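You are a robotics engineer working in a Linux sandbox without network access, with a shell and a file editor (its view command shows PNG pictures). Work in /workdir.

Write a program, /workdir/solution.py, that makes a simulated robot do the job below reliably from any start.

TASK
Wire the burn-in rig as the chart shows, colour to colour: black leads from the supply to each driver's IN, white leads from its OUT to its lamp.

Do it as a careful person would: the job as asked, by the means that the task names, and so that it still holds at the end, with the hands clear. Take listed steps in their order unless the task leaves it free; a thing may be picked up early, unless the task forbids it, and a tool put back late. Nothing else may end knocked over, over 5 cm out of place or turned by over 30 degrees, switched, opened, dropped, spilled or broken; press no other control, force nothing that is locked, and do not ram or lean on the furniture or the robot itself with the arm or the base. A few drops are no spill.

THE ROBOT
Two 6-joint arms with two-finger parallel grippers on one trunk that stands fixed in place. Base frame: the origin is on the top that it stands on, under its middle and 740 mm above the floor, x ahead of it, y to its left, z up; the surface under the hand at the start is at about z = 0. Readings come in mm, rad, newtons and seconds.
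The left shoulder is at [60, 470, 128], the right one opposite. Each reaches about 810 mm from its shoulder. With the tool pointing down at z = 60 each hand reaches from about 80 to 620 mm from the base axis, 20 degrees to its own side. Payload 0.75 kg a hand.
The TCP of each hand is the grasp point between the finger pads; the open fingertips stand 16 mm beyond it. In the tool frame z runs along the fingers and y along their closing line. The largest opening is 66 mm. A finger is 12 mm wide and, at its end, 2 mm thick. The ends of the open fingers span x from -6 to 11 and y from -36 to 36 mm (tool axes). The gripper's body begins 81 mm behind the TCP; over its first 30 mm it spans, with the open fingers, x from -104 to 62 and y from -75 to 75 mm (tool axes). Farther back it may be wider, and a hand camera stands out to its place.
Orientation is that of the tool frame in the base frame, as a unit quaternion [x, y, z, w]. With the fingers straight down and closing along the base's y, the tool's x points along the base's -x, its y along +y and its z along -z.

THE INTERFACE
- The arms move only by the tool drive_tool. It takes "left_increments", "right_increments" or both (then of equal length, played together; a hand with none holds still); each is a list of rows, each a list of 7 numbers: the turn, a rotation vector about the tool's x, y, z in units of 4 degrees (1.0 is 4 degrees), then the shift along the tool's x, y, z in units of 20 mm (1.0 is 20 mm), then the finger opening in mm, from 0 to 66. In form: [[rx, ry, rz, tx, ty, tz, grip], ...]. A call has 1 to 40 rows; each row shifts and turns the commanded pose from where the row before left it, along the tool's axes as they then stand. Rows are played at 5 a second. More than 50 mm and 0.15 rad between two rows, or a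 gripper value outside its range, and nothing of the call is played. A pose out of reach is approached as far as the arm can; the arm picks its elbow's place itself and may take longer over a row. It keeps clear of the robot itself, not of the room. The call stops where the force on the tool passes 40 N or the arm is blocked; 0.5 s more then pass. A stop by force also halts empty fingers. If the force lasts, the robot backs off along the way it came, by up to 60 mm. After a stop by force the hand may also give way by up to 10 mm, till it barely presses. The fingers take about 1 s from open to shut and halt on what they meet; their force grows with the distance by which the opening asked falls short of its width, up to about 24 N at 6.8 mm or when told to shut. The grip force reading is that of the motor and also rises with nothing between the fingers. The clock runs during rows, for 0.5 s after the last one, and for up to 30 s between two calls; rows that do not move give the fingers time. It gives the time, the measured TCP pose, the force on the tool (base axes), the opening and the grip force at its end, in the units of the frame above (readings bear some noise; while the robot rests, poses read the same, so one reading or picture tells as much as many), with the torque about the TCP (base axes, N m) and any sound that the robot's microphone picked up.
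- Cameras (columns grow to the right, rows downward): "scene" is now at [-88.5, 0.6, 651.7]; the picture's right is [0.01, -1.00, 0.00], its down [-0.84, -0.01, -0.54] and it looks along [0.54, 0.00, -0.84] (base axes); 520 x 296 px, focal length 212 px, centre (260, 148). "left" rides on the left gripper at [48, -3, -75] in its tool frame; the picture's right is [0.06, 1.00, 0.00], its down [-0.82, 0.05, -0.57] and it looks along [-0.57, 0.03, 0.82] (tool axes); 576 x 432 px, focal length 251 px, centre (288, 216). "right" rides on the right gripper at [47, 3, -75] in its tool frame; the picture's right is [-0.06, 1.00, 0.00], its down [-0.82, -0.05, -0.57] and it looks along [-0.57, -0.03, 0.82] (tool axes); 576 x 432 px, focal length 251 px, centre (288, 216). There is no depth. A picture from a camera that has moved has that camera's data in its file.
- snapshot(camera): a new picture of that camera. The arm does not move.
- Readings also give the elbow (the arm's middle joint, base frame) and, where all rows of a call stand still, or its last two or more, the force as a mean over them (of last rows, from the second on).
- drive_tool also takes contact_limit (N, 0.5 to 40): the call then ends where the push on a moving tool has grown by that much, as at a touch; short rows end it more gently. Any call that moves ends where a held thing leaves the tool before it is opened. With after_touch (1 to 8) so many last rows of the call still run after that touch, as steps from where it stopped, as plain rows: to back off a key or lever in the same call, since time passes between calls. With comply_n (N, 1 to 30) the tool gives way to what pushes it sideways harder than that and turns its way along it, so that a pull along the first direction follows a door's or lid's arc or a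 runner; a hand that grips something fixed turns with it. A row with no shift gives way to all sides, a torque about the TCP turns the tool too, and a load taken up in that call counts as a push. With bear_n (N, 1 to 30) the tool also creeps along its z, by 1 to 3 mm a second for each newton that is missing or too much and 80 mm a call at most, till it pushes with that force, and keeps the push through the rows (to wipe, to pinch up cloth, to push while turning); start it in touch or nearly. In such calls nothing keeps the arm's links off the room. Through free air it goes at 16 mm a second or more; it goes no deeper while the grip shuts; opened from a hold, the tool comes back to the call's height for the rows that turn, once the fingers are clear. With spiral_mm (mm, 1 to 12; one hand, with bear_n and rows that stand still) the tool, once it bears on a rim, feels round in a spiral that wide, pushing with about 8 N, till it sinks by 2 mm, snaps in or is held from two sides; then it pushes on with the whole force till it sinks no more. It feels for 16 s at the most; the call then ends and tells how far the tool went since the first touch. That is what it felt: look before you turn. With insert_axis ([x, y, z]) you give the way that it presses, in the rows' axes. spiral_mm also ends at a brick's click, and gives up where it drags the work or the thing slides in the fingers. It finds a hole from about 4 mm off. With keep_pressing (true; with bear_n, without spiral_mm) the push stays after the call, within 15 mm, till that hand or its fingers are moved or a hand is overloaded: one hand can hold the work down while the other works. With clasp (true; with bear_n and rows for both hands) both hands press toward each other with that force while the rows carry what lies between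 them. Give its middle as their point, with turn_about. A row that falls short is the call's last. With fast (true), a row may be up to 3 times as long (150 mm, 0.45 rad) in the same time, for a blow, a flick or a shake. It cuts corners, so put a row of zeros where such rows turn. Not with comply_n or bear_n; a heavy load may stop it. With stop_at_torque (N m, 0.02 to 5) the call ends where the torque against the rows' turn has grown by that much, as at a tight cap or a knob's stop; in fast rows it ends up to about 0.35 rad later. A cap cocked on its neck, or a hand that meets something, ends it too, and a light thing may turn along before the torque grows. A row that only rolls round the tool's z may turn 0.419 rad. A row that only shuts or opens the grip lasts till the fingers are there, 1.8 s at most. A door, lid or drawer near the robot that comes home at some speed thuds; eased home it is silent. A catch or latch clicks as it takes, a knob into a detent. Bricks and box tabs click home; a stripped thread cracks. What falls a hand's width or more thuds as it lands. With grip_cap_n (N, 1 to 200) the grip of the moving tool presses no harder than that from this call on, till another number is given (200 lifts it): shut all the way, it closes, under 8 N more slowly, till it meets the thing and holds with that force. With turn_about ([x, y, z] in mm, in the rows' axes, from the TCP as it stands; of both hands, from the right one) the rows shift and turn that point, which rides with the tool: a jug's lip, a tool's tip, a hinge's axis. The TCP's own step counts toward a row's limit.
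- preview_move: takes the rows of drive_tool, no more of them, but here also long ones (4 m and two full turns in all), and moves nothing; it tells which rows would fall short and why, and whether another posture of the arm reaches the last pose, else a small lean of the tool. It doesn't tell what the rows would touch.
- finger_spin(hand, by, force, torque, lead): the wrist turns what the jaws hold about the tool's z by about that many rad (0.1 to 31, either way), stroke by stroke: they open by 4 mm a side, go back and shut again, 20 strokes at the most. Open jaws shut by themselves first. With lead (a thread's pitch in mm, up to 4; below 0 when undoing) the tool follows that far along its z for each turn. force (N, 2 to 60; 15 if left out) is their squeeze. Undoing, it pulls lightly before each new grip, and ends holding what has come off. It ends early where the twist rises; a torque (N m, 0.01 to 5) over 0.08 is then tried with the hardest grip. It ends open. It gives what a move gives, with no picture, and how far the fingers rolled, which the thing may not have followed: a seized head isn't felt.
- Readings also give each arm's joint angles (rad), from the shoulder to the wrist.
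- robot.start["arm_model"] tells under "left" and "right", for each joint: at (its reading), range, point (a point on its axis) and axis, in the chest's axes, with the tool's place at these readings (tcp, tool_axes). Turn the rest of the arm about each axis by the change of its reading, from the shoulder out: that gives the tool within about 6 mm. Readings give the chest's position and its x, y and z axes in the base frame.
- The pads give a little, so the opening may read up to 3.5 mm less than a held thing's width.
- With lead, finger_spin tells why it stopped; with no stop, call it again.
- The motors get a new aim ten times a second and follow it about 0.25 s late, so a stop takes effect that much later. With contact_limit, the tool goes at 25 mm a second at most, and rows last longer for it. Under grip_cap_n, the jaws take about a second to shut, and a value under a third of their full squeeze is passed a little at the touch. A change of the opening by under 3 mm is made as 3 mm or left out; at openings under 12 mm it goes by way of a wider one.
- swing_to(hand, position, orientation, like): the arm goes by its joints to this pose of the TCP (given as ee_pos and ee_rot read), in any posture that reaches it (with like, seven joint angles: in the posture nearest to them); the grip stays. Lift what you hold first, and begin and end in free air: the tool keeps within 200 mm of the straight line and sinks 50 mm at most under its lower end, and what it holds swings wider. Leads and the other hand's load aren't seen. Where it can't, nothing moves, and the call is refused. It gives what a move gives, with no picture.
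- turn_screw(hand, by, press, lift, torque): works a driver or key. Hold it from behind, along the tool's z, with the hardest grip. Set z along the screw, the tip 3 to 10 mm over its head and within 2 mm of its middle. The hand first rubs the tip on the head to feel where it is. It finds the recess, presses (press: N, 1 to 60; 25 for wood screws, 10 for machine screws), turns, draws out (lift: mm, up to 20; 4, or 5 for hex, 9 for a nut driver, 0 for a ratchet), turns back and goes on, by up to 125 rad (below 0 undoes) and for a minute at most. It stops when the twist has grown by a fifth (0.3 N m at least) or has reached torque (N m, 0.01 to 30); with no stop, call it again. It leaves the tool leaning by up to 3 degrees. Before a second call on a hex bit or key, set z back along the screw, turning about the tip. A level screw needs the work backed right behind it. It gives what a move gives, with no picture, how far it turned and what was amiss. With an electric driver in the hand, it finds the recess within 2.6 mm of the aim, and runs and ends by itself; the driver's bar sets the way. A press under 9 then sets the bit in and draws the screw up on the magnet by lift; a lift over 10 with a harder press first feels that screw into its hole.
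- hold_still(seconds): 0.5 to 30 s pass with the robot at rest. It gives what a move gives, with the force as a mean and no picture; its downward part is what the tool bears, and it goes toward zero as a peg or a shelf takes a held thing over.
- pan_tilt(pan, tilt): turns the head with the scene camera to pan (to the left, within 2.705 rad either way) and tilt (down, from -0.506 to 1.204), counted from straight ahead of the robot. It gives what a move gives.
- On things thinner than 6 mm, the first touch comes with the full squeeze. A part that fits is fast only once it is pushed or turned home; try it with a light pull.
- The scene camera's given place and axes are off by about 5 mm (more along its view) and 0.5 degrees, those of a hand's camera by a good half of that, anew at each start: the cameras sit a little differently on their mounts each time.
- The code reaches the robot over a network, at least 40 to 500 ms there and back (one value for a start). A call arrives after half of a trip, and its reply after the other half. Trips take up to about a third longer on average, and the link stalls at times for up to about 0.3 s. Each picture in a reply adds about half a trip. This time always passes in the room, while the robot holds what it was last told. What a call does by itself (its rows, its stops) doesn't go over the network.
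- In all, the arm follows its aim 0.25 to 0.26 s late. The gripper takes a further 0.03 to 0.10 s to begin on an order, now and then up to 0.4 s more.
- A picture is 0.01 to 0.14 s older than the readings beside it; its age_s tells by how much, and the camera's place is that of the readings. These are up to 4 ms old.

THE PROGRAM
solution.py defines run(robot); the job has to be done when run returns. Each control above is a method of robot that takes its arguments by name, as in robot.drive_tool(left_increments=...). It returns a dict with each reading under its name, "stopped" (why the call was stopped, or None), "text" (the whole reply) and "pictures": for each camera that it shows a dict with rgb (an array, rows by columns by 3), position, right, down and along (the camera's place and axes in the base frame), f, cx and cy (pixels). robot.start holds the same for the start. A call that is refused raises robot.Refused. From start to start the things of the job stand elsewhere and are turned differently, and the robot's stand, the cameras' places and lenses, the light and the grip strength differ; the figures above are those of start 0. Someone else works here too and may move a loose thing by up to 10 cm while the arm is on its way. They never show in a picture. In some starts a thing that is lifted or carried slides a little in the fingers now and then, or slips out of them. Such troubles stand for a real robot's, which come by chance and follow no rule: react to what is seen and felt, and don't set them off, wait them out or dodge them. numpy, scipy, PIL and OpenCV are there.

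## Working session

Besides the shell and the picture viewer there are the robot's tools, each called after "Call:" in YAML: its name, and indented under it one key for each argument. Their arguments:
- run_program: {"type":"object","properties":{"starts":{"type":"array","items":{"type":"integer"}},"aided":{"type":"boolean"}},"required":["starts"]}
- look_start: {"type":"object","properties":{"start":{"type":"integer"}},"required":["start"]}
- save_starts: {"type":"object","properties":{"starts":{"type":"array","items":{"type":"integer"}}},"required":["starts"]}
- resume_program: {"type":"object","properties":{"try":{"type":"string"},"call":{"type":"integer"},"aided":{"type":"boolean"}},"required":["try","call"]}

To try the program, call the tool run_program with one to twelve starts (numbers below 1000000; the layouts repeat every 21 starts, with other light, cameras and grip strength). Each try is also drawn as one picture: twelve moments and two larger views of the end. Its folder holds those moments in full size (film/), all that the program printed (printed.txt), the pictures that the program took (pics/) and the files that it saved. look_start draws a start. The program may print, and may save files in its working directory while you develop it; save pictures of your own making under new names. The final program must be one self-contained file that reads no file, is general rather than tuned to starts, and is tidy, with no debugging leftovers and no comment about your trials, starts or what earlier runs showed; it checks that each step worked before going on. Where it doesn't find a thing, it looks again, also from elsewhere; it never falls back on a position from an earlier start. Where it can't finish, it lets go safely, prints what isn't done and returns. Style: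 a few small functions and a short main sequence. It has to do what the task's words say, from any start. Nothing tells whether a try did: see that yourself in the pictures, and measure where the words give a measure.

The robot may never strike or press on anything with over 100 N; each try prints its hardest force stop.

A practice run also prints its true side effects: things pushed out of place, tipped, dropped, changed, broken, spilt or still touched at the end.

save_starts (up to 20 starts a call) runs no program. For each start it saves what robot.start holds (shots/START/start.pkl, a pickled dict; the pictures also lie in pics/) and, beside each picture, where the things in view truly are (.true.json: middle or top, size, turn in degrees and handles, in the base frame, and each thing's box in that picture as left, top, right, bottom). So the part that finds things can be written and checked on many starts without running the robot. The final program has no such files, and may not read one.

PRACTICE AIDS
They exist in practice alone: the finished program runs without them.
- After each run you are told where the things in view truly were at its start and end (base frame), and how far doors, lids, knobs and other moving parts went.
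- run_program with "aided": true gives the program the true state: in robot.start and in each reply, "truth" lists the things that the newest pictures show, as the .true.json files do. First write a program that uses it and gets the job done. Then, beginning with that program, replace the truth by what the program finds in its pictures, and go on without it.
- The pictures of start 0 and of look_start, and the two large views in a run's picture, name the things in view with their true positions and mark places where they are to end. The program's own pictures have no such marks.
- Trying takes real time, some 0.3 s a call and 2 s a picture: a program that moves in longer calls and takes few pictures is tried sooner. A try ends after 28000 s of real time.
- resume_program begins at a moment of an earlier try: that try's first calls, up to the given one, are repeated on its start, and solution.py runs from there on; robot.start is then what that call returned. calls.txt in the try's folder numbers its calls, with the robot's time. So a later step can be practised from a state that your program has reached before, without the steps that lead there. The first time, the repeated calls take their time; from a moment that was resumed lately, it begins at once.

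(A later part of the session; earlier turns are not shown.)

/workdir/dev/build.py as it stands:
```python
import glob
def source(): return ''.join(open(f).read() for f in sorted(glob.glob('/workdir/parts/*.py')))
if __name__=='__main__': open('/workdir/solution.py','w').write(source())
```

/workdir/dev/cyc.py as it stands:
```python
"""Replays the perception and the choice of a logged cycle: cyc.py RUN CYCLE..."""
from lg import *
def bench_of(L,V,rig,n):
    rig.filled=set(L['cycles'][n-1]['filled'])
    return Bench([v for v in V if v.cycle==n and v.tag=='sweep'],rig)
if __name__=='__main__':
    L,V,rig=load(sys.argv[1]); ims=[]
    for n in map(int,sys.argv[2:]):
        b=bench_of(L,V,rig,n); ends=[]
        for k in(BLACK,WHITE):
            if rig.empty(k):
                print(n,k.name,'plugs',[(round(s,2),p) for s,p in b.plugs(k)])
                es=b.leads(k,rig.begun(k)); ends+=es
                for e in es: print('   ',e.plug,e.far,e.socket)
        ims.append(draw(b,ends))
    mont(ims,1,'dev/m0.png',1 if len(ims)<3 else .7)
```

```bash
cd /workdir && cat parts/c_rig.py parts/e_fit.py
```

```text
# The rig

def colour_masks(rgb):
    hue, vivid, value = cv2.split(cv2.cvtColor(cv2.GaussianBlur(rgb, (0, 0), 0.7) / np.float32(255), cv2.COLOR_RGB2HSV))
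    return {name: np.uint8((vivid > 0.42) & (value > 0.14) & (abs(wrap(hue - own)) < 20)) for name, own in HUES.items()}


def find_holes(rgb):
    """The panel's colour and the pixel of each dark, convex spot inside a coloured area."""
    found, value = [], rgb.max(2).astype(float)
    for colour, mask in colour_masks(rgb).items():
        outlines, tree = cv2.findContours(mask, cv2.RETR_CCOMP, cv2.CHAIN_APPROX_NONE)
        for outline, links in zip(outlines, tree[0] if outlines else []):
            area = cv2.contourArea(outline)
            if links[3] < 0 or not 12 < area < 1200 or area < 0.9 * cv2.contourArea(cv2.convexHull(outline)):
                continue
            spot = cv2.drawContours(np.zeros_like(mask), [outline], -1, 1, -1)
            around = np.median(value[cv2.dilate(spot, np.ones((5, 5))) > spot])
            if value[spot > 0].min() < 0.6 * around:
                moments = cv2.moments(np.clip(0.8 * around - value, 0, None) * spot)
                found.append((colour, np.array([moments["m10"], moments["m01"]]) / moments["m00"]))
    return found


def find_rig(robot):
    """The rig's place (x, y, yaw) before the robot and the colour of each socket, from the head's camera."""
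    panels = np.array([[0, y + dy, z] for y in SOCKET_Y for dy in (-11, 11) for z in (20, 46)])
    bare = np.array([[-9, y, 0] for y in SOCKET_Y] + [[0, s * y, 30] for y in (288, 361, 435) for s in (-1, 1)])
    spots = grid(range(330, 540, 4), range(-200, 200, 4), [0])
    for pan, tilt in ((0, 1.0), (0, 0.8), (0.2, 0.9), (-0.2, 0.9)):
        robot.pan_tilt(pan=pan, tilt=tilt)
        view = View(robot.snapshot(camera="scene")["pictures"]["scene"])
        masks, best = np.float32(np.dstack(list(colour_masks(view.rgb).values()))), (0, None, [])
        for yaw in np.arange(-12, 13, 1.5):
            seen = sample(masks, view.pixels(spots[:, None] + np.vstack([panels, bare]) @ axes_of(yaw).T))
            shares = seen[:, :len(panels)].reshape(len(spots), 16, 4, 4).mean(2)
            scores = shares.max(2).sum(1) - 0.7 * seen[:, len(panels):].sum((1, 2))
            if scores.max() > best[0]:
                best = scores.max(), [*spots[scores.argmax(), :2], yaw], shares[scores.argmax()].argmax(1)
        if best[0] > 10 and len(set(zip(best[2], TAKES, map(role, SOCKET_Y)))) == 16:
            return best[1], [list(HUES)[number] for number in best[2]]
    raise Trouble("the rig is not to be seen")


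def role(y):
    return "supply" if abs(y) < 90 else "driver" if abs(y) < 280 else "lamp"


class Rig:
    """The rig, the arms placed in its frame, the sockets that hold a plug, where their other plugs were left,
    and where the plugs of loose leads were laid down."""

    def __init__(self, robot, arms):
        self.arms, self.filled, self.left_at, self.laid = arms, set(), {}, []
        place, self.colours = find_rig(robot)
        self.set_place(place)
        views = [(arm, view, find_holes(view.rgb)) for arm in arms for view in self.views_of_holes(arm)]
        for slack, within in ((0.2, 0.04), (0.04, 0.015), (0, 0.012)):
            misfits = self.calibrate([(arm, view, *self.match(arm.locate(view), holes, slack, within))
                                      for arm, view, holes in views], "soft_l1" if slack else "cauchy")
        if len(misfits) < 80 or np.median(np.abs(misfits)) > 0.6:
            raise Trouble("the sockets are not seen well enough")

    def set_place(self, place):
        self.place, base = place, np.linalg.inv(frame([*place[:2], 0], axes_of(place[2])))
        for arm in self.arms:
            arm.aim, arm.base = base @ np.linalg.inv(arm.base) @ arm.aim, base
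        self.mast = base[:2, 3]
        self.robot_parts = [(self.mast, 48)] + [(arm.foot, 104) for arm in self.arms]

    @staticmethod
    def views_of_holes(arm):
        for back, aside, height, yaw, pitch in ((150, 360, 130, 0, 10), (100, 300, 90, 35, 0), (100, 300, 90, -40, 0),
                                                (70, 230, 100, 0, -15), (220, 200, 70, 10, 30), (90, 130, 80, 40, 0),
                                                (90, 130, 80, -40, 0), (60, 60, 80, 0, 0), (200, 60, 130, 0, 10)):
            stance = np.array([-back, arm.sign * aside, height, yaw, pitch, 0])
            if arm.reaches(stance):
                arm.move(stance, rest=3)
                yield arm.look()
        arm.park()

    def match(self, view, holes, slack, within):
        """Sockets and their pixels, under the small turn of the camera that explains the most holes."""
        if not holes:
            return [], []
        pixels = np.array([pixel for _, pixel in holes])
        seen, wanted = view.rays(pixels), unit(SOCKETS - view.pose[:3, 3])
        alike = np.array([[colour == own for own in self.colours] for colour, _ in holes])
        turns = [np.cross(seen[i], wanted[j]) for i, j in np.argwhere(alike & (seen @ wanted.T > np.cos(slack)))]
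        options = []
        for turn in [np.zeros(3)] + turns:
            apart = np.where(alike, norm((seen @ spin(turn).T)[:, None] - wanted), 9)
            sockets = np.flatnonzero(apart.min(0) < within)
            options.append((len(sockets) - 3 * norm(turn), sockets, pixels[apart.argmin(0)[sockets]]))
        return max(options, key=lambda option: option[0])[1:]

    def calibrate(self, sightings, loss):
        """Fits the rig's place, the joints' offsets and the cameras' mounts; gives what is left over, in pixels."""
        spread = np.tile([0.03] * 6 + [3] * 3 + [0.006] * 3, 2)

        def misfits(values):
            self.set_place(values[:3])
            for arm, own in zip(self.arms, values[3:].reshape(2, 2, 6)):
                arm.offsets, arm.mount_error = own
            off = [(arm.locate(view).pixels(SOCKETS[sockets]) - pixels).ravel()
                   for arm, view, sockets, pixels in sightings if len(sockets) > 1]
            return np.concatenate([0.5 * values[3:] / spread] + off)

        guess = np.concatenate([self.place] + [np.r_[arm.offsets, arm.mount_error] for arm in self.arms])
        return misfits(least_squares(misfits, guess, loss=loss, x_scale=np.r_[10, 10, 1, spread], max_nfev=25).x)[24:]

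    def partner(self, socket):
        """The socket that the same lead has to go to."""
        return next(other for other in range(16) if other != socket
                    and (self.colours[other], TAKES[other]) == (self.colours[socket], TAKES[socket]))

    def arm_at(self, y):
        return self.arms[int(y < self.mast[1])]

    def empty(self, kind):
        return [socket for socket in range(16) if TAKES[socket] is kind and socket not in self.filled]

    def begun(self, kind):
        """The sockets of half wired leads, each with the place where the other plug should be."""
        return {socket: self.left_at.get(socket, BACKS[socket]) for socket in map(self.partner, self.empty(kind))
                if socket in self.filled}

    def near_loops(self, points, sockets, margin=10):
        """1 for points within the margin of the loops that these sockets' leads make, falling to 0 over 20 mm."""
        distance = np.full(points.shape[:-1], np.inf)
        for socket in sockets:
            one, other = SOCKET_Y[socket], SOCKET_Y[self.partner(socket)]
            radius = max(abs(one - other) / 2, 40)
            straight = 35 + TAKES[socket].cable / 2 - 1.6 * radius
            off = np.hypot(excess(-points[..., 0] - straight), points[..., 1] - (one + other) / 2)
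            distance = np.minimum(distance, off - radius)
        return np.clip(1 - (distance - margin) / 20, 0, 1)

    @property
    def due(self):
        """The kind of lead whose turn it is."""
        return BLACK if self.empty(BLACK) else WHITE

    @property
    def wired(self):
        return [socket for socket in self.filled if self.partner(socket) in self.filled]

    def name(self, socket):
        return f"the {self.colours[socket]} {role(SOCKET_Y[socket])}'s socket for the {TAKES[socket].name} lead"

    def blocks(self, stance, opening):
        """Whether a hand there would touch the rig, a seated plug or the robot itself, or come down on a loop."""
        up, across, out, side = grid(range(0, 97, 6), (0, 0.5, 1), (0, 1), (-1, 1)).T
        fingers = np.column_stack([-1 - 0.44 * up + across * (10 + 0.79 * up),
                                   side * (opening / 2 + out * np.minimum(1 + 0.56 * up, 31)), 16 - up])
        body = np.vstack([grid((-104, -60, 68), (-20, 20), [-90]), grid((-30, 0, 30), (-75, 75), [-81])])
        points = carry(pose_of(stance), np.vstack([fingers, body]))
        x, y, z = points.T
        at_plug = (np.abs(y[:, None] - SOCKETS[list(self.filled), 1]) < 10).any(1)
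        at_robot = np.any([norm(points[:, :2] - place) < radius for place, radius in self.robot_parts], 0)
        at_loop = (self.near_loops(points, self.filled, 0) > 0) & (norm(points - stance[:3]) > 70)
        return any((x > -2) & (z < 58) | at_plug & (x > -45) & (z < 45) | at_loop & (z < 40) | at_robot)

    def allows(self, arm, route, opening):
        stances = [*route] + [stance for leg in zip(route, route[1:]) for stance in arm.path(*leg, 100)[:-1]]
        return all(not self.blocks(stance, opening) and arm.reaches(stance) for stance in stances) \
            and arm.gets_through(lifted(route[0], 100), *route)


# A plug from close by

def on_its_side(gap):
    return gap < OUTLINE[1] + OUTLINE[2] - 0.4


def plug_edges(kind, outline, lens, in_hand):
    """Short stretches of a plug's edges as seen from a lens above it: their points, and the way to the darker side."""
    length, width, height = outline
    along, dark = np.array([-0.8, 0, 0.8]), kind.shade
    front, back = (-height if way * lens[0] > length else height for way in (1, -1))
    edges = []
    for side in (-1, 1):
        flank = (height - 1) * (-1 if side * lens[1] > width else 1)
        edges += [(grid(x + 2 * along, [side * width], [flank]), (0, side * dark, 0)) for x in (-7, 0, 8.5)]
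        edges += [(grid([-length], side * (4.6 + 0.5 * along), [back]), (-dark, 0, 0))]
        if in_hand:
            edges += [(grid([1 - length], side * (y + along), [height + 0.4]), (1, 0, 0)) for y in (1, 2.5, 4)]
        if kind is BLACK:
            edges += [(grid([length], side * (4.4 + 0.8 * along), [front]), (-1, 0, 0))] * 2
            edges += [(grid([kind.tip - 0.7], side * (0.5 + 0.5 * along), [1.5]), (1, 0, 0))]
        else:
            edges += [(grid([length - 0.4], side * (5.6 + 0.3 * along), [front]), (1, 0, 0)),
                      (grid([kind.tip - 0.2], side * (2 + 1.5 * along), [front / 2]), (1, 0, 0)),
                      (grid(19.5 + 1.2 * along, [side * 4.7], [flank * 0.6]), (0, side, 0))]
    return (np.array(part, float) for part in zip(*edges))


def fit_plug(view, pictures, kind, pose, in_hand):
    """Shifts a plug's pose till its edges lie on those in the pictures. It may yaw on the bench and pitch in a hand."""
    spans, axis = ((6, 2, 8, 27), np.array([0, 1, 0])) if in_hand else ((7, 6, 0, 12), np.array([0, 0, 1]))
    outline = np.take(OUTLINE, (0, 2, 1)) if on_its_side(view.gap) else OUTLINE
    points, darker = plug_edges(kind, outline, carry(np.linalg.inv(pose), view.pose[:3, 3]), in_hand)
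    images = [cv2.GaussianBlur(np.float32(rgb), (0, 0), 0.7) / np.median(rgb) for rgb in pictures]

    def scores(shifts, turn, blur):
        pairs = np.stack([points + way * blur * darker[:, None] for way in (-1, 1)])
        pixels = view.pixels(carry(pose, pairs.reshape(-1, 3) @ spin(np.radians(turn) * axis).T + shifts[:, None]))
        sides = np.array([sample(image, pixels).reshape(-1, *pairs.shape).mean(3) for image in images])
        rises, (x, _, z) = sides[:, :, 0] - sides[:, :, 1], shifts.T
        unusual = (x / 3, (z - 0.15 * abs(turn)) / (1 + abs(turn) / 10), turn / 4)
        return np.log1p((excess(rises.mean(3)) + rises.std(3)) / 0.06).mean((0, 2)) \
            - 0.02 * sum(np.log1p(value ** 2) for value in unusual) - 0.04 * excess(z - 2 - abs(turn) / 4)

    best = np.zeros(4)
    for fine in (0.6, 0.15):
        steps = fine * np.array([1, 1, 2, 5])
        *ranges, turns = (at + np.arange(-count, count + 1) * step for at, count, step in zip(best, spans // steps, steps))
        shifts = grid(*ranges)
        row, column = divmod(np.argmax([scores(shifts, turn, 0.25 + fine) for turn in turns]), len(shifts))
        best, spans = np.r_[shifts[column], turns[row]], np.minimum(spans, 1.6 * steps)
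    return pose @ frame(best[:3], spin(np.radians(best[3]) * axis))
```

```bash
cd /workdir && cat parts/d_bench.py; ls dev; cat dev/opt.py dev/s.py; python3 dev/s.py 036
```

```text
# The leads

End = namedtuple("End", "kind plug course far socket")


def line_of(end):
    return np.vstack([end.plug[:2], end.course[:, :2], end.far])


def same_lead(end, other):
    return norm([end.plug[:2], end.far] - other.plug[:2]).min() < 1


class Bench:
    """The bench before the rig from above, a pixel to the mm: how much lighter than the bare top each spot is."""
    CORNER, SIZE = np.array([-680, -470]), (1360, 469)

    def __init__(self, views, rig):
        self.open = np.zeros(self.SIZE[::-1], np.float32)
        self.open[:, abs(np.arange(self.SIZE[0]) - self.pixels(rig.mast)[0]) < 560] = 1
        for place, radius in rig.robot_parts:
            cv2.circle(self.open, self.pixels(place).astype(int).tolist(), radius + 14, 0, -1)
        total = np.zeros((*self.open.shape, 4), np.float32)
        for view in views:
            self.add(view, total)
        self.seen = np.float32(total[..., 3] > 1e-6)
        ratios = cv2.GaussianBlur(total[..., :3] / np.maximum(total[..., 3:], 1e-6), (0, 0), 0.7)
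        lighter, warmer = ratios.mean(2), cv2.GaussianBlur(ratios @ np.float32([1, -0.5, -0.5]), (0, 0), 1)
        self.shows = {BLACK: np.clip((warmer - lighter - 0.22) / 0.22, 0, 1),
                      WHITE: np.clip((lighter + warmer / 2 - 0.18) / 0.2, 0, 1)}
        self.tinted = np.float32(warmer > 0.03)
        self.taken = cv2.morphologyEx(self.tinted * (np.maximum(*self.shows.values()) > 0.4), cv2.MORPH_OPEN, np.ones((3, 3)))

    def add(self, view, total):
        corners = grid((-20, 20), (-20, 20), [4]) + [*(view.pose[:2, 3] + 48 * view.pose[:2, 2]), 0]
        mapping = cv2.getPerspectiveTransform(np.float32(view.pixels(corners)), np.float32(self.pixels(corners)))
        trust = cv2.erode(cv2.warpPerspective(view.weights(), mapping, self.SIZE), np.ones((3, 3))) * self.open
        left, top, width, height = cv2.boundingRect(np.uint8(trust > 0))
        if width * height == 0:
            return
        window = np.s_[top:top + height, left:left + width]
        rgb, trust = np.float32(cv2.warpPerspective(view.rgb, mapping, self.SIZE)[window]), trust[window][..., None]
        small, known = rgb[::2, ::5], np.float32(trust[::2, ::5] > 0).repeat(3, 2)
        guessed = cv2.blur(small * known, (15, 25)) / np.maximum(cv2.blur(known, (15, 25)), 1e-6)
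        bare = cv2.resize(cv2.medianBlur(np.where(known, small, guessed).astype(np.uint8), 21), (width, height))
        total[window] += np.dstack([np.log((rgb + 4) / (np.float32(bare) + 4)) * trust, trust])

    @classmethod
    def pixels(cls, points):
        return np.asarray(points, float)[..., 1::-1] - cls.CORNER

    def at(self, image, points):
        return sample(image, self.pixels(points))

    def covered_by(self, ends, width):
        lines = [np.int32(self.pixels(line_of(end))) for end in ends]
        return cv2.polylines(np.zeros_like(self.seen), lines, False, 1, width)

    def crowding(self, spots, grip, margin):
        """How much lies where the fingers come down and close, at each spot (x, y, yaw)."""
        aside = np.linspace(grip.width / 2 + margin, grip.opening / 2 + 4, 4)
        return self.at(self.taken, lay(spots, grid(range(-12, 9, 2), np.r_[aside, -aside]))).mean(-1)

    def centred(self, kind, spot):
        """A spot (x, y, heading) moved sideways onto the middle of a cable, and how well that shows there."""
        spots = np.column_stack([lay(spot, grid([0], np.arange(-5, 5.1, 0.25))), [spot[2]] * 41])
        shows = self.at(self.shows[kind], lay(spots, grid(range(-8, 9, 2), (-1, 1)))).mean(1)
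        return np.average(spots, 0, excess(shows - 0.7 * shows.max()) + 1e-6), shows.max()

    def room(self, end):
        """An image of the distance to the nearest thing other than this lead."""
        free = np.uint8((self.taken == 0) & (self.seen > 0))
        bodies = [lay(end.plug, [[-18, 0], [14, 0]]), lay(end.course[-1], [[4, 0], [36, 0]])]
        cv2.polylines(free, [np.int32(self.pixels(end.course))], False, 1, 9)
        cv2.polylines(free, np.int32(self.pixels(bodies[:1 + (end.socket is None)])), False, 1, 24)
        return cv2.distanceTransform(free, cv2.DIST_L2, 3)

    def plug_likeness(self, kind, places):
        parts = ((1.0, grid(range(-11, 12, 3), (-5.5, -2, 2, 5.5))),
                 (0.4, grid(range(-40, -14, 4), [0])),
                 (-0.5, grid(range(-12, 13, 4), (-11, 11))),
                 (-0.4, grid((-27, -24, -21), (-6.5, 6.5))),
                 (-0.3, grid((27, 30), (-5, -2, 2, 5))),
                 (0.2 * kind.shade, grid((17, 20), (-3.5, 3.5))))
        corners = self.at(self.shows[kind], lay(places, grid((-9, 9), (-5, 5)))).min(-1)
        return sum(worth * self.at(self.shows[kind], lay(places, points)).mean(-1) for worth, points in parts) \
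            + 0.3 * corners - 0.7 - 0.2 * (kind is WHITE)

    def plugs(self, kind):
        """Places (x, y, heading of the tip) of whatever looks like a plug, with a score of 1 at the best."""
        thick = cv2.GaussianBlur(self.shows[kind], (0, 0), 5)
        peaks = np.argwhere((thick > 0.6) & (thick >= cv2.dilate(thick, np.ones((13, 13)))))
        found = []
        for peak in peaks + self.CORNER[::-1]:
            places = [*peak, 0] + grid(range(-8, 9, 2), range(-8, 9, 2), range(0, 360, 10))
            scores = self.plug_likeness(kind, places)
            ahead = np.abs(wrap(places[:, 2] - places[scores.argmax(), 2])) < 90
            for half in (ahead, ~ahead):
                near = places[half][scores[half].argmax()] + grid(*[np.arange(-2, 2.1, 0.5)] * 2, range(-8, 9, 2))
                fine = self.plug_likeness(kind, near)
                found.append((fine.max(), near[fine >= fine.max() - 0.02].mean(0)))
        kept = []
        for score, place in sorted(found, key=lambda item: -item[0]):
            known = any(norm((place - other)[:2]) < 11 and abs(wrap(place[2] - other[2])) < 60 for _, other in kept)
            if score > 0.42 and not known and lay(place, [[-RELIEF, 0], [RELIEF, 0]])[:, 0].max() < 2:
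                kept.append((score, place))
        return kept

    def trace(self, kind, plug, known=()):
        """The likeliest courses of the cable from a plug's back, in steps of 10 mm, and each one's cost so far."""
        shows = np.minimum(1.3 * cv2.GaussianBlur(self.shows[kind], (0, 0), 1.2), 1)
        shows = np.maximum(shows, 0.5 - self.seen) * (1 - 0.8 * self.covered_by(known, 9))
        paths = np.array([[[*lay(plug, [[-RELIEF, 0]])[0], plug[2] + 180, 0]]])
        for _ in range(kind.cable // 10):
            bends = np.tile([-32, -20, -13, -8, -4, 0, 4, 8, 13, 20, 32], len(paths))
            paths = paths.repeat(11, 0)
            last = paths[:, -1]
            step = 10 * towards(last[:, 2] + bends)
            miss = 1 - (self.at(shows, last[:, :2] + step) + self.at(shows, last[:, :2] + step / 2)) / 2
            after = last + np.column_stack([step, bends, miss + (bends / 20) ** 2])
            order = after[:, 3].argsort()
            cells = np.round(after[order, :3] / [2.5, 2.5, 6]) @ [1, 1e3, 1e6]
            order = order[np.sort(np.unique(cells, return_index=True)[1])[:400]]
            paths = np.concatenate([paths[order], after[order, None]], 1)
        return paths

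    def joins(self, kind, plugs, begun):
        """Each way in which a plug may be joined to another one or to a socket: its cost, and its loose ends."""
        for score, plug in plugs:
            paths = self.trace(kind, plug)
            for other_score, other in plugs:
                off = paths[:, -1, :2] - lay(other, [[-RELIEF, 0]])
                misfit = (off @ towards(other[2]) / 9) ** 2 + (off @ towards(other[2] + 90) / 4) ** 2 \
                    + (wrap(paths[:, -1, 2] - other[2]) / 15) ** 2
                costs = paths[:, -1, 3] + np.minimum(misfit, 9 + (norm(off) / 12) ** 2) + 6 * (2 - score - other_score)
                course = paths[costs.argmin(), :, :3]
                if costs.min() < 14 + 12 * (min(score, other_score) > 0.7):
                    yield costs.min(), [End(kind, plug, course, other[:2], None),
                                        End(kind, other, course[::-1] + [0, 0, 180], plug[:2], None)]
            for socket, expected in begun.items():
                chord = BACKS[socket] - paths[:, -11, :2]
                costs = paths[:, -11, 3] + ((norm(chord) - 88) / 14) ** 2 \
                    + (wrap(bearing(chord) - 0.6 * wrap(paths[:, -11, 2])) / 18) ** 2
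                cost = 6 + min(costs.min(), 11) + 15 * (1 - score) + min(norm(plug[:2] - expected) / 30, 6)
                if cost < 28 and norm(plug[:2] - BACKS[socket]) < kind.cable + RELIEF + 10:
                    yield cost, [End(kind, plug, paths[costs.argmin(), :-10, :3], BACKS[socket], socket)]

    def leads(self, kind, begun):
        """The loose ends of a kind; begun tells, for each socket of a half wired lead, where its other plug should be."""
        plugs, ends = self.plugs(kind), []
        for _, new in sorted(self.joins(kind, plugs, begun), key=lambda join: join[0]):
            if not any(norm((one.plug - old.plug)[:2]) < 11 or one.socket == old.socket is not None
                       for one, old in product(new, ends)):
                ends += new
        for score, plug in plugs:
            if score > 0.7 and not self.at(self.covered_by(ends, 14), plug) > 0:
                course = self.trace(kind, plug, ends)[0, :, :3]
                ends.append(End(kind, plug, course, lay(course[-1], [[RELIEF, 0]])[0], None))
        for socket in set(begun) - {end.socket for end in ends}:
            paths = self.trace(kind, np.array([-13, SOCKET_Y[socket], 0]), ends)
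            costs = paths[:, -1, 3] + norm(paths[:, -1, :2] - begun[socket]) / 30 + excess(paths[:, -1, 0] + 60) / 10
            course = paths[costs.argmin(), ::-1, :3] + [0, 0, 180]
            plug = np.r_[lay(course[0], [[-RELIEF, 0]])[0], course[0, 2] - 180]
            ends.insert(0, End(kind, plug, course[:-10], BACKS[socket], socket))
        return ends


def views_across(rig, spot):
    """Up to two views of a spot (x, y, heading) on the bench, from places side by side."""
    arm, views = rig.arm_at(spot[1]), []
    outward = bearing(spot[:2] - arm.foot)
    yaw = outward + wrap(2 * (spot[2] - outward)) / 2
    for x, y in lay([*spot[:2], yaw], grid([45], (55, -55, 0))):
        stance = arm.above(np.r_[min(x, 10), y, yaw])
        if len(views) < 2 and rig.allows(arm, [stance], 66):
            arm.move(stance, rest=3)
            views.append(arm.look())
    arm.park()
    return views


def height_near(place, end, other, views, benches):
    """The height of a cable on either side of the place where it meets another, from its parallax."""
    spots = end.course[norm(end.course[:, None, :2] - line_of(other)).min(1) > 9]
    base, heights = (views[0].pose[:2, 3] - views[1].pose[:2, 3]) / views[0].pose[2, 3], []
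    for spot in spots[norm(spots[:, :2] - place).argsort()[:4]]:
        (first, sure), (second, also_sure) = (bench.centred(end.kind, spot) for bench in benches)
        across = towards(spot[2] + 90)
        if min(sure, also_sure) > 0.4 and abs(base @ across) > 0.15:
            heights.append((second - first)[:2] @ across / (base @ across))
    return np.median(heights or [np.nan])


def find_piles(rig, bench, ends):
    """Pairs of loose leads that cross, the upper one first. Of two that differ in colour, the lower shows a gap.
    In doubt the one laid down last is taken to be on top."""
    leads = [end for count, end in enumerate(ends)
             if end.socket is None and not any(same_lead(end, other) for other in ends[:count])]
    for pair in combinations(leads, 2):
        lines = [np.linspace(line[:-1], line[1:], 5, axis=1).reshape(-1, 2) for line in map(line_of, pair)]
        apart = norm(lines[0][:, None] - lines[1])
        place = lines[0][apart.min(1).argmin()]
        if apart.min() > 4:
            continue
        if pair[0].kind is not pair[1].kind:
            levels = [3 * bench.at(bench.shows[end.kind], line[norm(line - place) < 12]).min() for end, line in zip(pair, lines)]
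        else:
            views = views_across(rig, np.r_[place, pair[0].course[norm(pair[0].course[:, :2] - place).argmin(), 2]])
            benches = [Bench([view], rig) for view in views]
            levels = [height_near(place, *two, views, benches) if len(views) == 2 else 0 for two in (pair, pair[::-1])]
        moved = [max([-1] + [count for count, spot in enumerate(rig.laid) if norm(line[[0, -1]] - spot).min() < 25])
                 for line in lines]
        above = np.nan_to_num(levels[0] - levels[1]) + np.sign(moved[0] - moved[1])
        if abs(above) > 0.6:
            yield pair if above > 0 else pair[::-1]
__pycache__
a.png
abs.py
b.png
ba0.py
ba1.pkl
ba1.py
benches.py
build.py
close.py
core.py
cyc.py
d.sh
ed.py
exp.py
firsts.py
h.py
inh.py
kin.py
lg.py
m0.png
m1.png
m2.png
m3.png
m4.png
mk.py
mont.py
obs0.pkl
offline.py
opt.py
rect.py
reg.py
res.py
s.py
sets.py
show.sh
stats.py
t.py
t10.py
t11.py
t2.py
t20.py
t21.py
t3.py
t4.py
t5.py
t6.py
t7.py
t8.py
t9.py
two.sh
up.py
wrap.py
x_fly.py
x_hop.py
x_map.py
x_roll.py
x_rows.py
x_short.py
"""Lists the planner's options in a logged cycle: opt.py RUN CYCLE... [-n N]"""
from lg import *
from cyc import bench_of
import re
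Arm.gets_through=lambda *a:True
def logged(r,n):
    t=open(f'runs/{r}/detail.txt').read().split('== cycle ')[n]
    return [np.array(re.findall(r'-?[\d.]+',l),float).reshape(2,2) for l in t.split('\n') if l.startswith('  pile')]
def state(r,n,LVR):
    L,V,rig=LVR; b=bench_of(L,V,rig,n)
    ends=[e for k in(BLACK,WHITE) if rig.empty(k) for e in b.leads(k,rig.begun(k))[:len(rig.empty(k))]]
    near=lambda p:min(ends,key=lambda e:norm(e.plug[:2]-p))
    return rig,b,ends,[(near(u),near(l)) for u,l in logged(r,n)]
if __name__=='__main__':
    r=sys.argv[1]; LVR=load(r); ims=[]; N=int(sys.argv[sys.argv.index('-n')+1]) if '-n' in sys.argv else 5
    for n in map(int,sys.argv[2:sys.argv.index('-n')] if '-n' in sys.argv else sys.argv[2:]):
        rig,b,ends,piles=state(r,n,LVR); print('cycle',n)
        opts=[(c,e,o) for e in ends for c,o in Choice(rig,b,e,ends,piles,[]).options()]; k=0
        for c,e,o in sorted(opts,key=lambda o:o[0]):
            j=next(iter(o),None)
            if j is None: continue
            print('  %5.1f'%c,e.plug.round(),*js(j)[:3],js(j)[7],j.leaves.round())
            if k==0: ims.append(draw(b,ends,j)[:440,100:-100])
            k+=1
            if k>=N: break
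    mont(ims,2 if len(ims)<9 else 3,'dev/m0.png',0.62 if len(ims)<9 else .43)
"""One line per run: the course of the cycles, and whatever was amiss."""
import sys,re,glob
for pat in sys.argv[1:]:
  for f in sorted(glob.glob(f'/workdir/runs/{pat}*/detail.txt'),key=lambda f:int(re.search(r'start(\d+)',f).group(1))):
    line='';notes=[];n=0;filled=0;pend=False
    for l in open(f):
        w=l.split()
        if pend and (l.startswith('==') or l.startswith('  job') or 'in advance' in l): line+='?'; pend=False
        if 'TROUBLE' in l: pend=False
        if l.startswith('=='): n=w[2]; filled=w[4]; line+=' '
        elif l.startswith('  job'): line+=('s' if w[3]=='cable' else 'p') if 'shift' in l else w[2][0].upper()
        elif 'close None' in l: line+='?'
        elif 'crowding' in l: pend=True
        elif l.startswith('   held'): pend=False
        elif 'TROUBLE' in l: line+='!'; notes.append(f"{n}:"+l.split(' : ',1)[1].strip()[:75])
        elif 'press False' in l: line+='x'
        elif 'heard' in l: notes.append(f"{n}:"+l.strip()[:40])
        elif 'inspected' in l: notes.append(f"{n}:"+l.strip())
        elif 'in hand' in l:
            p=int(re.search(r'pitch (-?\d+)',l).group(1))
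            if abs(p)>4: line+=f'({p})'
        elif l.startswith('end'): notes.append(l.strip())
    print(f.split('/')[-2],f'c{n} f{filled}',line,'\n     ','; '.join(notes))
036_start39 c23 f15  p p B B B B p p B B B B W W p W W p W W p W W 
      23:inspected 16; end real 1609 cpu 163
036_start42 c24 f15  p p B B B B p p p B B B B W Wxx! W W W W W p p W W 
      15:the plug does not go into the green driver's socket for the white lead; 24:inspected 16; end real 1704 cpu 177
036_start45 c21 f15  p p p B B B B p B B B B W W W W W W p W W 
      21:inspected 16; end real 1560 cpu 161
036_start46 c29 f15  p B B B B p p p B B B B W W p W! p W p W W! W! p W W W! p W W 
      16:the right arm did not get there: it fell short; 21:the right arm did not get there: it fell short; 22:the right arm did not get there: it fell short; 26:the left arm did not get there: it fell short; 29:inspected 16; end real 1716 cpu 178
036_start47 c20 f15  p p p B B B B B B B B W W W W W W p W W 
      20:inspected 16; end real 1414 cpu 150
036_start48 c25 f15  B B p p p p B B B B p B B W W p p Wx W p W W p W W 
      25:inspected 16; end real 1669 cpu 180
036_start49 c23 f15  p B s p B B B B B p p B B W W W W p W W p W W 
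      23:inspected 16; end real 1676 cpu 170
036_start53 c36 f15  p p p s B B p B B p s B B B B W W p W! p W! W! W! W! W! W! p W! W W p W W p W W 
      19:a flat plug lay on its side; 21:a flat plug lay on its side; 22:a flat plug lay on its side; 23:a flat plug lay on its side; 24:a flat plug lay on its side; 25:the right arm did not get there: it fell short; 26:the right arm did not get there: it fell short; 28:a flat plug lay on its side; 29:inspected 11; 36:inspected 16; end real 2043 cpu 229
036_start56 c25 f15  p p p p p p B B B B p p B B p B B W W W W W W W W 
      25:inspected 16; end real 1729 cpu 200
036_start58 c23 f15  p p p B B p B B B B p p B B W W W W W W p Wx W 
      23:inspected 16; end real 1628 cpu 179
036_start61 c29 f15  p p p! p p p p p B B p B B p s B B p B Bx(7) W W W W W W p W W 
      3:the left hand holds 0.0 mm and not 14; 29:inspected 16; end real 1871 cpu 212
036_start65 c22 f15  p p B B B B p B s B B s B W W W W W W p W W 
      22:inspected 16; end real 1704 cpu 163
```

```bash
cd /workdir && python3 dev/opt.py 036_start53 10 11 -n 8; sed -n '/== cycle 10/,/== cycle 12/p' runs/036_start53/detail.txt | cut -c1-220
```

```text
cycle 10
    7.3 [-115. -501.  257.] r white plug shift [-135. -441.]
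    8.6 [ -22. -143.   79.] r white cable shift [-102.  -83.]
   10.3 [-115. -501.  257.] r white cable shift [-135. -441.]
   17.0 [-191.  -27.  100.] r black plug shift [-191.   13.]
   17.0 [-136. -336.  283.] r black plug shift [-136. -296.]
   17.3 [-136. -336.  283.] r black plug -207 [-191.  -27.]
   17.4 [-191.  -27.  100.] r black plug -63 [-133. -329.]
   17.5 [-191.  -27.  100.] r black plug -21 [-122. -291.]
cycle 11
   14.0 [ -19. -110.   96.] r white cable shift [ -59. -250.]
   15.8 [-191.  -28.  100.] r black plug shift [-191.   12.]
   17.0 [-136. -336.  284.] r black plug shift [-136. -296.]
   17.0 [-133. -440.  244.] r white plug shift [ -93. -440.]
   17.3 [-191.  -28.  100.] r black cable shift [-191.   12.]
   17.3 [-136. -336.  284.] r black plug -207 [-191.  -28.]
   17.4 [-191.  -28.  100.] r black plug -63 [-134. -329.]
   17.5 [-191.  -28.  100.] r black plug -21 [-122. -291.]
== cycle 10 filled 4 t 965.9 call 603 real 662
  leads black 4 []
  leads white 8 []
  job r white plug [-115.2 -501.3 -102.6] lean 0.0 -> shift [-134.5 -439.5 -110.9    0. ]
   close [-0.9 -0.6 -1.5] crowding 0.00
   held 12.9 off [ 2.  -0.9  1.6 -0.2  0.3  0.4]
== cycle 11 filled 4 t 987.7 call 651 real 711
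  leads black 4 []
  leads white 8 []
  job r white cable [ -15.7 -141.3   96. ] lean -32.0 -> shift [ -79.2 -278.1   68.8  -32. ]
   close [-1.6 -0.2  0. ] crowding 0.00
   held 2.4 off [ 2.1  1.8  3.7  0.1  0.3 -0.4]
== cycle 12 filled 4 t 1067.6 call 701 real 769
```

View /workdir/dev/m0.png

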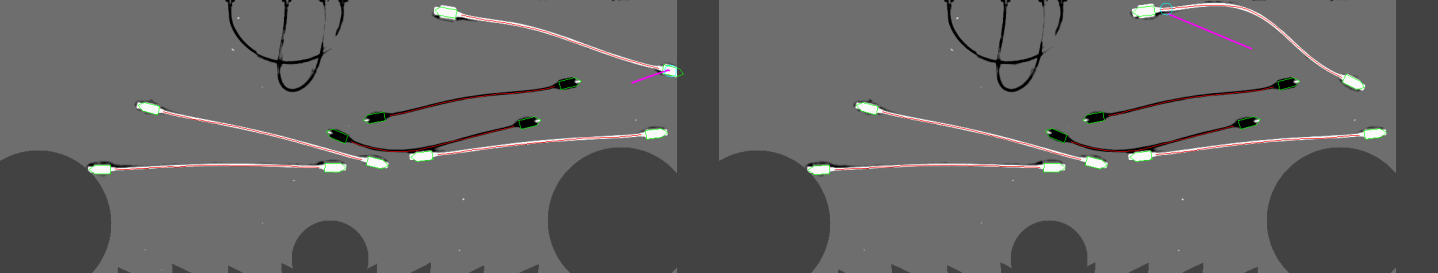

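```bash
cd /workdir && for c in 16 21 22 26; do sed -n "/== cycle $c /,/== cycle $((c+1)) /p" runs/036_start46/detail.txt | cut -c1-250; done; for c in 25 26; do sed -n "/== cycle $c /,/== cycle $((c+1)) /p" runs/036_start53/detail.txt | cut -c1-250; done; cat dev/mk.py | head -150
```

```text
== cycle 16 filled 10 t 1619.0 call 976 real 1088
  leads white 6 []
  job r white plug [-247.8 -216.6 -102.6] lean -11.0 -> -319 [ -75 -319    0    0]
  no way r [-247.8 -216.6  100.  -102.6    0.     0. ] [-247.8 -216.6  100.  -102.6    0.     0. ]
  no way r [-247.8 -216.6  100.  -102.6    0.     0. ] [-247.8 -216.6  100.  -102.6    0.     0. ]
  SHORT time: 1670.2
left_ee_pos: [245.7, 412.7, 300.2]
left_ee_rot: [-0.001, 1.0, -0.021, -0.015]
left_wrist_force: [-0.3, 0.9, -0.7]
left_ft_torque: [-0.03, -0.03, -0.03]
left_finger_gap: 65.9
left_finger_force: 0.0
left_joint angles: [0.25, -0.501, 0.0, 1.801, 0.049, 1.859, 0.267]
left_elbow: [-28.9, 492
  TROUBLE in drive : the right arm did not get there: it fell short
== cycle 17 filled 10 t 1641.0 call 1012 real 1114
== cycle 21 filled 12 t 2043.6 call 1234 real 1337
  leads white 4 []
  job r white plug [-247.8 -216.8 -102.6] lean -11.0 -> -319 [ -75 -319    0    0]
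  no way r [-247.8 -216.8  100.  -102.6    0.     0. ] [-247.8 -216.8  100.  -102.6    0.     0. ]
  no way r [-247.8 -216.8  100.  -102.6    0.     0. ] [-247.8 -216.8  100.  -102.6    0.     0. ]
  SHORT time: 2095.1
left_ee_pos: [245.3, 413.2, 301.4]
left_ee_rot: [0.001, 1.0, -0.02, -0.013]
left_wrist_force: [-1.1, 1.3, 0.0]
left_ft_torque: [-0.02, -0.02, -0.02]
left_finger_gap: 65.5
left_finger_force: 0.1
left_joint angles: [0.25, -0.503, 0.0, 1.799, 0.047, 1.861, 0.26]
left_elbow: [-28.9, 493.0, 
  TROUBLE in drive : the right arm did not get there: it fell short
== cycle 22 filled 12 t 2065.6 call 1270 real 1367
== cycle 22 filled 12 t 2065.6 call 1270 real 1367
  leads white 4 []
  job r white plug [-248.  -216.3 -102.4] lean -11.0 -> -319 [ -75 -319    0    0]
  no way r [-248.  -216.3  100.  -102.4    0.     0. ] [-248.  -216.3  100.  -102.4    0.     0. ]
  no way r [-248.  -216.3  100.  -102.4    0.     0. ] [-248.  -216.3  100.  -102.4    0.     0. ]
  SHORT time: 2150.9
left_ee_pos: [245.3, 413.1, 301.3]
left_ee_rot: [-0.001, 1.0, -0.021, -0.013]
left_wrist_force: [-1.2, 0.8, -1.0]
left_ft_torque: [0.0, -0.01, -0.02]
left_finger_gap: 65.5
left_finger_force: 0.1
left_joint angles: [0.25, -0.503, 0.0, 1.799, 0.049, 1.861, 0.265]
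left_elbow: [-29.1, 492.9
  TROUBLE in drive : the right arm did not get there: it fell short
== cycle 23 filled 12 t 2122.0 call 1306 real 1392
== cycle 26 filled 14 t 2352.1 call 1477 real 1529
  leads white 2 []
  job l white plug [-309.2  247.5   96. ] lean 11.0 -> 403 [-75 403   0   0]
  no way l [-309.2  247.5  100.    96.     0.     0. ] [-309.2  247.5  100.    96.     0.     0. ]
  no way l [-309.2  247.5  100.    96.     0.     0. ] [-309.2  247.5  100.    96.     0.     0. ]
  SHORT time: 2484.2
left_ee_pos: [73.3, 245.7, 112.9]
left_ee_rot: [0.714, -0.699, -0.019, 0.008]
left_wrist_force: [1.3, 1.2, 2.9]
left_ft_torque: [0.26, 0.0, -0.05]
left_finger_gap: 65.5
left_finger_force: 0.0
left_joint angles: [1.478, -0.353, 0.0, 2.327, 0.042, 1.183, 3.054]
left_elbow: [56.0, 517.0, 4
  TROUBLE in drive : the left arm did not get there: it fell short
== cycle 27 filled 14 t 2488.7 call 1513 real 1551
== cycle 25 filled 10 t 2348.9 call 1488 real 1524
  leads white 6 []
  job r white plug [-202.2 -274.5 -136.8] lean -11.0 -> -319 [ -75 -319    0    0]
  no way r [-202.2 -274.5  100.  -136.8    0.     0. ] [-202.2 -274.5  100.  -136.8    0.     0. ]
  no way r [-200.9 -273.3  100.  -136.8    0.     0. ] [-200.9 -273.3  100.  -136.8    0.     0. ]
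  SHORT time: 2457.3
left_ee_pos: [246.3, 415.8, 302.0]
left_ee_rot: [0.014, 1.0, -0.018, -0.012]
left_wrist_force: [-1.7, 0.9, -0.2]
left_ft_torque: [-0.01, -0.08, 0.0]
left_finger_gap: 65.4
left_finger_force: 0.1
left_joint angles: [0.243, -0.501, 0.0, 1.794, 0.042, 1.862, 0.225]
left_elbow: [-29.0, 492.1
  TROUBLE in drive : the right arm did not get there: it fell short
== cycle 26 filled 10 t 2427.9 call 1524 real 1548
== cycle 26 filled 10 t 2427.9 call 1524 real 1548
  leads white 6 []
  job r white plug [-202.2 -274.6 -136.2] lean -11.0 -> -319 [ -75 -319    0    0]
  no way r [-202.2 -274.6  100.  -136.2    0.     0. ] [-202.2 -274.6  100.  -136.2    0.     0. ]
  no way r [-200.9 -273.3  100.  -136.2    0.     0. ] [-200.9 -273.3  100.  -136.2    0.     0. ]
  SHORT time: 2515.4
left_ee_pos: [247.6, 415.5, 301.1]
left_ee_rot: [0.013, 1.0, -0.018, -0.009]
left_wrist_force: [-0.8, 1.0, -0.2]
left_ft_torque: [-0.03, 0.0, -0.01]
left_finger_gap: 65.4
left_finger_force: 0.0
left_joint angles: [0.241, -0.501, 0.0, 1.799, 0.042, 1.854, 0.227]
left_elbow: [-28.9, 492.1
  TROUBLE in drive : the right arm did not get there: it fell short
== cycle 27 filled 10 t 2484.9 call 1560 real 1579
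import sys; sys.path.insert(0,'/workdir/dev')
import build
src=build.source()+''.join(open(f).read() for f in sys.argv[1:]); compile(src,'s','exec')
open('/workdir/solution.py','w').write("import sys; sys.path.insert(0,'/workdir/dev')\nimport wrap\nSRC=%r\nrun=wrap.make(SRC)\n"%src)
print(src.count('\n'),'lines')
```

```bash
cd /workdir && cat dev/wrap.py; grep -n -A22 "SHORT" runs/036_start46/detail.txt | grep -iv "left_\|chest\|head" | cut -c1-400 | head -60
```

```text
"""Runs the parts with logging."""
import sys,pickle,time,traceback,types
sys.path.insert(0,'/workdir/dev')
import numpy as np,cv2
def make(src):
    G={'__name__':'sol'}; exec(src,G)
    np.set_printoptions(precision=1,suppress=True,linewidth=220)
    OUT=open('detail.txt','w'); FINE=open('fine.txt','w'); LOG=dict(views=[],cycles=[]); S=types.SimpleNamespace(rig=None,ends=[],n=0,calls=0)
    def say(*a): print(*a,file=OUT,flush=True); print(*a,file=FINE,flush=True)
    def caller():
        f=sys._getframe(2)
        while f.f_code.co_name in('drive','order','aims','ease','follow','move','settle','fingers','w','look','<genexpr>','<listcomp>'): f=f.f_back
        return f.f_code.co_name
    def wrap(obj,name,after=None,before=None):
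        get=(lambda:obj[name]) if isinstance(obj,dict) else (lambda:getattr(obj,name))
        try: f=get()
        except (KeyError,AttributeError): return
        def w(*a,**k):
            if before: before(*a,**k)
            try: r=f(*a,**k)
            except G['Trouble'] as t:
                if not getattr(t,'told',0): t.told=1; say('  TROUBLE in',name,':',t)
                raise
            if after: after(r,*a,**k)
            return r
        obj.__setitem__(name,w) if isinstance(obj,dict) else setattr(obj,name,w)
    Arm=G['Arm']
    def looked(v,arm):
        v.tag=caller(); v.n=len(LOG['views']); v.cycle=S.n; v.side=arm.side; v.truth=S.truth; d=dict(v.__dict__); cv2.imwrite('v%04d.png'%v.n,d.pop('rgb')[:,:,::-1]); LOG['views'].append(d)
    wrap(Arm,'look',looked)
    def took(r,arm,reply):
        if hasattr(arm,'mount'):
            t=caller()
            print('    ',reply['time'],t,arm.side[0],arm.stance,arm.gap,reply[arm.side+'_wrist_force'],reply.get('heard',''),reply['stopped'] or '',file=FINE,flush=True)
            if 'short' in reply['text']: say('  SHORT',reply['text'][:300])
            if reply.get('heard') and 'snap' not in str(reply.get('heard')): say('  heard',reply['heard'],t)
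    wrap(Arm,'take',took); wrap(Arm,'drive'); wrap(Arm,'gets_through',lambda r,arm,*g:r or say('  no way',arm.side[0],g[min(1,len(g)-1)],g[-1])); wrap(Arm,'move')
    def draw(b,ends,job):
        lay=G['lay']; im=np.dstack([110+140*b.shows[G['WHITE']]-110*b.shows[G['BLACK']]]*3)*(0.6+0.4*b.seen[...,None]); im=im.astype('uint8').copy()
        P=[[-13,-7],[13,-7],[22,0],[13,7],[-13,7]]
        for e in ends:
            cv2.polylines(im,[b.pixels(e.course).astype('int32')],False,(0,0,255) if e.socket is None else (0,255,255))
            cv2.polylines(im,[b.pixels(lay(e.plug,P)).astype('int32')],True,(0,255,0))
        for u,l in S.piles: cv2.polylines(im,[b.pixels(l.course).astype('int32')],False,(255,80,0),2)
        for s in S.rig.filled: cv2.circle(im,b.pixels(G['SOCKETS'][s]-[5,0,0]).astype(int).tolist(),5,(0,200,0),-1)
        if job:
            cv2.circle(im,b.pixels(job.leaves).astype(int).tolist(),6,(0,128,255),-1)
            cv2.polylines(im,[b.pixels(np.array(job.route)[:,:2]).astype('int32')],False,(255,255,0) if job.socket is not None else (255,0,255),2); cv2.circle(im,b.pixels(job.spot).astype(int).tolist(),10,(255,255,0),1)
        im=im[::-1,::-1].copy(); cv2.putText(im,str(S.n),(10,40),0,1.3,(0,255,255),3); cv2.imwrite('bench%02d.png'%S.n,im)
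    def begin(rig,*a): S.rig=rig; S.n+=1; S.ends=[]; S.piles=[]; LOG['cycles'].append(dict(n=S.n,filled=set(rig.filled))); say('== cycle',S.n,'filled',len(rig.filled),'t',rig.arms[0].reply['time'],'call',S.calls,'real %d'%(time.time()-S.t0))
    def swept(b,rig): S.bench=b; draw(b,[],None)
    wrap(G,'sweep',swept,begin)
    def leads(r,b,kind,*a): S.ends+=r; say('  leads',kind.name,len(r),[G['SOCKET_Y'][e.socket] for e in r if e.socket is not None]); draw(b,S.ends,None)
    wrap(G['Bench'],'leads',leads)
    def job(rig,j,*a): say('  job',j.arm.side[0],j.end.kind.name,'plug' if j.grip is G['BY_PLUG'] else 'cable',j.spot,'lean',j.route[0][5],'->',G['SOCKET_Y'][j.socket] if j.socket is not None else 'shift',j.route[-1][[0,1,3,5]]); draw(S.bench,S.ends,j)
    wrap(G,'height_near',lambda r,p,e,*a:say('   height',p,e.plug,'%.1f'%r))
    fp=G['find_piles']
    def piles(*a):
        S.piles=list(fp(*a))
        for u,l in S.piles: say('  pile',u.kind.name,u.plug[:2],'on',l.kind.name,l.plug[:2])
        draw(S.bench,S.ends,None); return S.piles
    G['find_piles']=piles
    wrap(G,'look_closely',lambda r,rig,j,*a:say('   close',r[0]-j.spot,'crowding %.2f'%r[1]),job)
    wrap(G,'take_hold',lambda r,arm,g,*a,**k:say('   held',arm.gap,'off',arm.stance-g))
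    wrap(G,'roll_over',lambda r,rig,j,*a:say('   rolled',r,j.arm.stance,j.arm.gap)); wrap(G,'check_hold'); wrap(G,'seat'); wrap(G,'advance'); wrap(G,'do')
    
    wrap(G,'inspect',lambda r,rig:say('   inspected',len(rig.filled))); wrap(G,'stand_clear')
    I=G['Insertion']
    wrap(I,'line_up',lambda r,i,v:say('   in hand',S.held[:3,3],'->',i.held[:3,3],'pitch %.0f'%i.at(0)[4],'gap',i.arm.gap,'hole',i.hole-G['SOCKETS'][i.socket]),lambda i,r:setattr(S,'held',i.held))
    wrap(I,'feel',lambda r,i:say('   felt %.1f'%i.depth))
    wrap(I,'press',lambda r,i:say('   press',r,'%.1f'%i.depth,i.arm.reply[i.arm.side+'_wrist_force']))
    wrap(I,'learn_from_miss',lambda r,i,v:say('   learnt',i.held))
    def run(robot):
        S.t0=time.time(); S.truth=None
        class R:
            start=robot.start; Refused=robot.Refused
            def __getattr__(s,n):
                def f(**k):
                    S.calls+=1; r=getattr(robot,n)(**k)
                    if n=='snapshot': S.truth=r.get('truth')
                    return r
                return f
        try: G['run'](R())
        finally:
            if S.rig: LOG.update(place=S.rig.place,colours=S.rig.colours,start=robot.start,par=[(a.offsets,a.mount_error) for a in S.rig.arms])
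            pickle.dump(LOG,open('log.pkl','wb')); say('end real %d cpu %d'%(time.time()-S.t0,time.process_time()))
    return run
127:  SHORT time: 1670.2
136-  TROUBLE in drive : the right arm did not get there: it fell short
137-== cycle 17 filled 10 t 1641.0 call 1012 real 1114
138-  leads white 6 []
139-  job r white plug [-227.3  -23.   105. ] lean 0.0 -> shift [-267.1 -124.9   97.2    0. ]
140-   close [ 1.8 -0.3  0. ] crowding 0.00
141-   held 13.0 off [-1.2 -0.9 -1.3  0.2 -0.4 -0.2]
142-== cycle 18 filled 10 t 1696.9 call 1057 real 1157
143-  leads white 6 []
144-  job l white plug [-210.8  120.4  -97.3] lean 0.0 -> 159 [-75 159   0   0]
145-   close [0.3 1.5 0. ] crowding 0.00
146-   held 13.0 off [-0.4  0.1 -0.4 -0.1 -0.3 -0. ]
147-   in hand [-2.1  0.  10.6] -> [-2.5 -1.2 10.3] pitch -0 gap 13.0 hole [0.  0.3 0.3]
148-   felt 1.0
149-   press True 9.1 [-0.9, -0.1, -4.0]
--
168:  SHORT time: 2095.1
177-  TROUBLE in drive : the right arm did not get there: it fell short
178-== cycle 22 filled 12 t 2065.6 call 1270 real 1367
179-  leads white 4 []
180-  job r white plug [-248.  -216.3 -102.4] lean -11.0 -> -319 [ -75 -319    0    0]
181-  no way r [-248.  -216.3  100.  -102.4    0.     0. ] [-248.  -216.3  100.  -102.4    0.     0. ]
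182-  no way r [-248.  -216.3  100.  -102.4    0.     0. ] [-248.  -216.3  100.  -102.4    0.     0. ]
183:  SHORT time: 2150.9
192-  TROUBLE in drive : the right arm did not get there: it fell short
193-== cycle 23 filled 12 t 2122.0 call 1306 real 1392
194-  leads white 4 []
195-  job r white plug [-248.1 -216.2   77.4] lean 0.0 -> shift [-207.3 -218.1  113.8    0. ]
196-   close [ 2.8 -1.2  1.5] crowding 0.00
197-   held 13.0 off [-0.4 -2.2  0.3 -0.4  0.2 -0.2]
198-== cycle 24 filled 12 t 2177.8 call 1352 real 1424
199-  leads white 4 []
200-  job r white plug [-209.5 -216.1  -66.5] lean 0.0 -> -319 [ -75 -319    0    0]
201-   close [0.6 0.4 0. ] crowding 0.05
202-   held 13.0 off [-0.6 -0.8  0.1  0.1  0.1 -0.3]
203-   in hand [-1.4  0.  13.6] -> [-0.7 -1.4 12.7] pitch -0 gap 13.0 hole [ 0.  -0.   0.5]
204-   felt 0.9
205-   press True 8.1 [2.2, 2.6, -2.1]
--
219:  SHORT time: 2484.2
228-  TROUBLE in drive : the left arm did not get there: it fell short
229-== cycle 27 filled 14 t 2488.7 call 1513 real 1551
230-  leads white 2 []
231-  job l white plug [-309.2  247.6  -84.5] lean 0.0 -> shift [-229.   289.6  -95.9    0. ]
232-   close [ 1.7  0.9 -1.5] crowding 0.00
233-   held 13.0 off [ 0.2  0.8  1.1 -0.2 -0.1  0.1]
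234-== cycle 28 filled 14 t 2559.7 call 1558 real 1586
235-  leads white 2 []
236-  job l white plug [-229.5  286.8   84.4] lean 0.0 -> 403 [-75 403   0   0]
237-   close [ 0.8  0.2 -0.8] crowding 0.00
238-   held 13.0 off [-0.   0.  -0.3  0.1 -0.2 -0.1]
239-   in hand [-2.  -0.  10.7] -> [-2.7 -1.  10.4] pitch -1 gap 13.0 hole [ 0.   0.3 -0.6]
240-   felt 1.1
241-   press True 9.3 [4.5, 0.1, 0.1]
```

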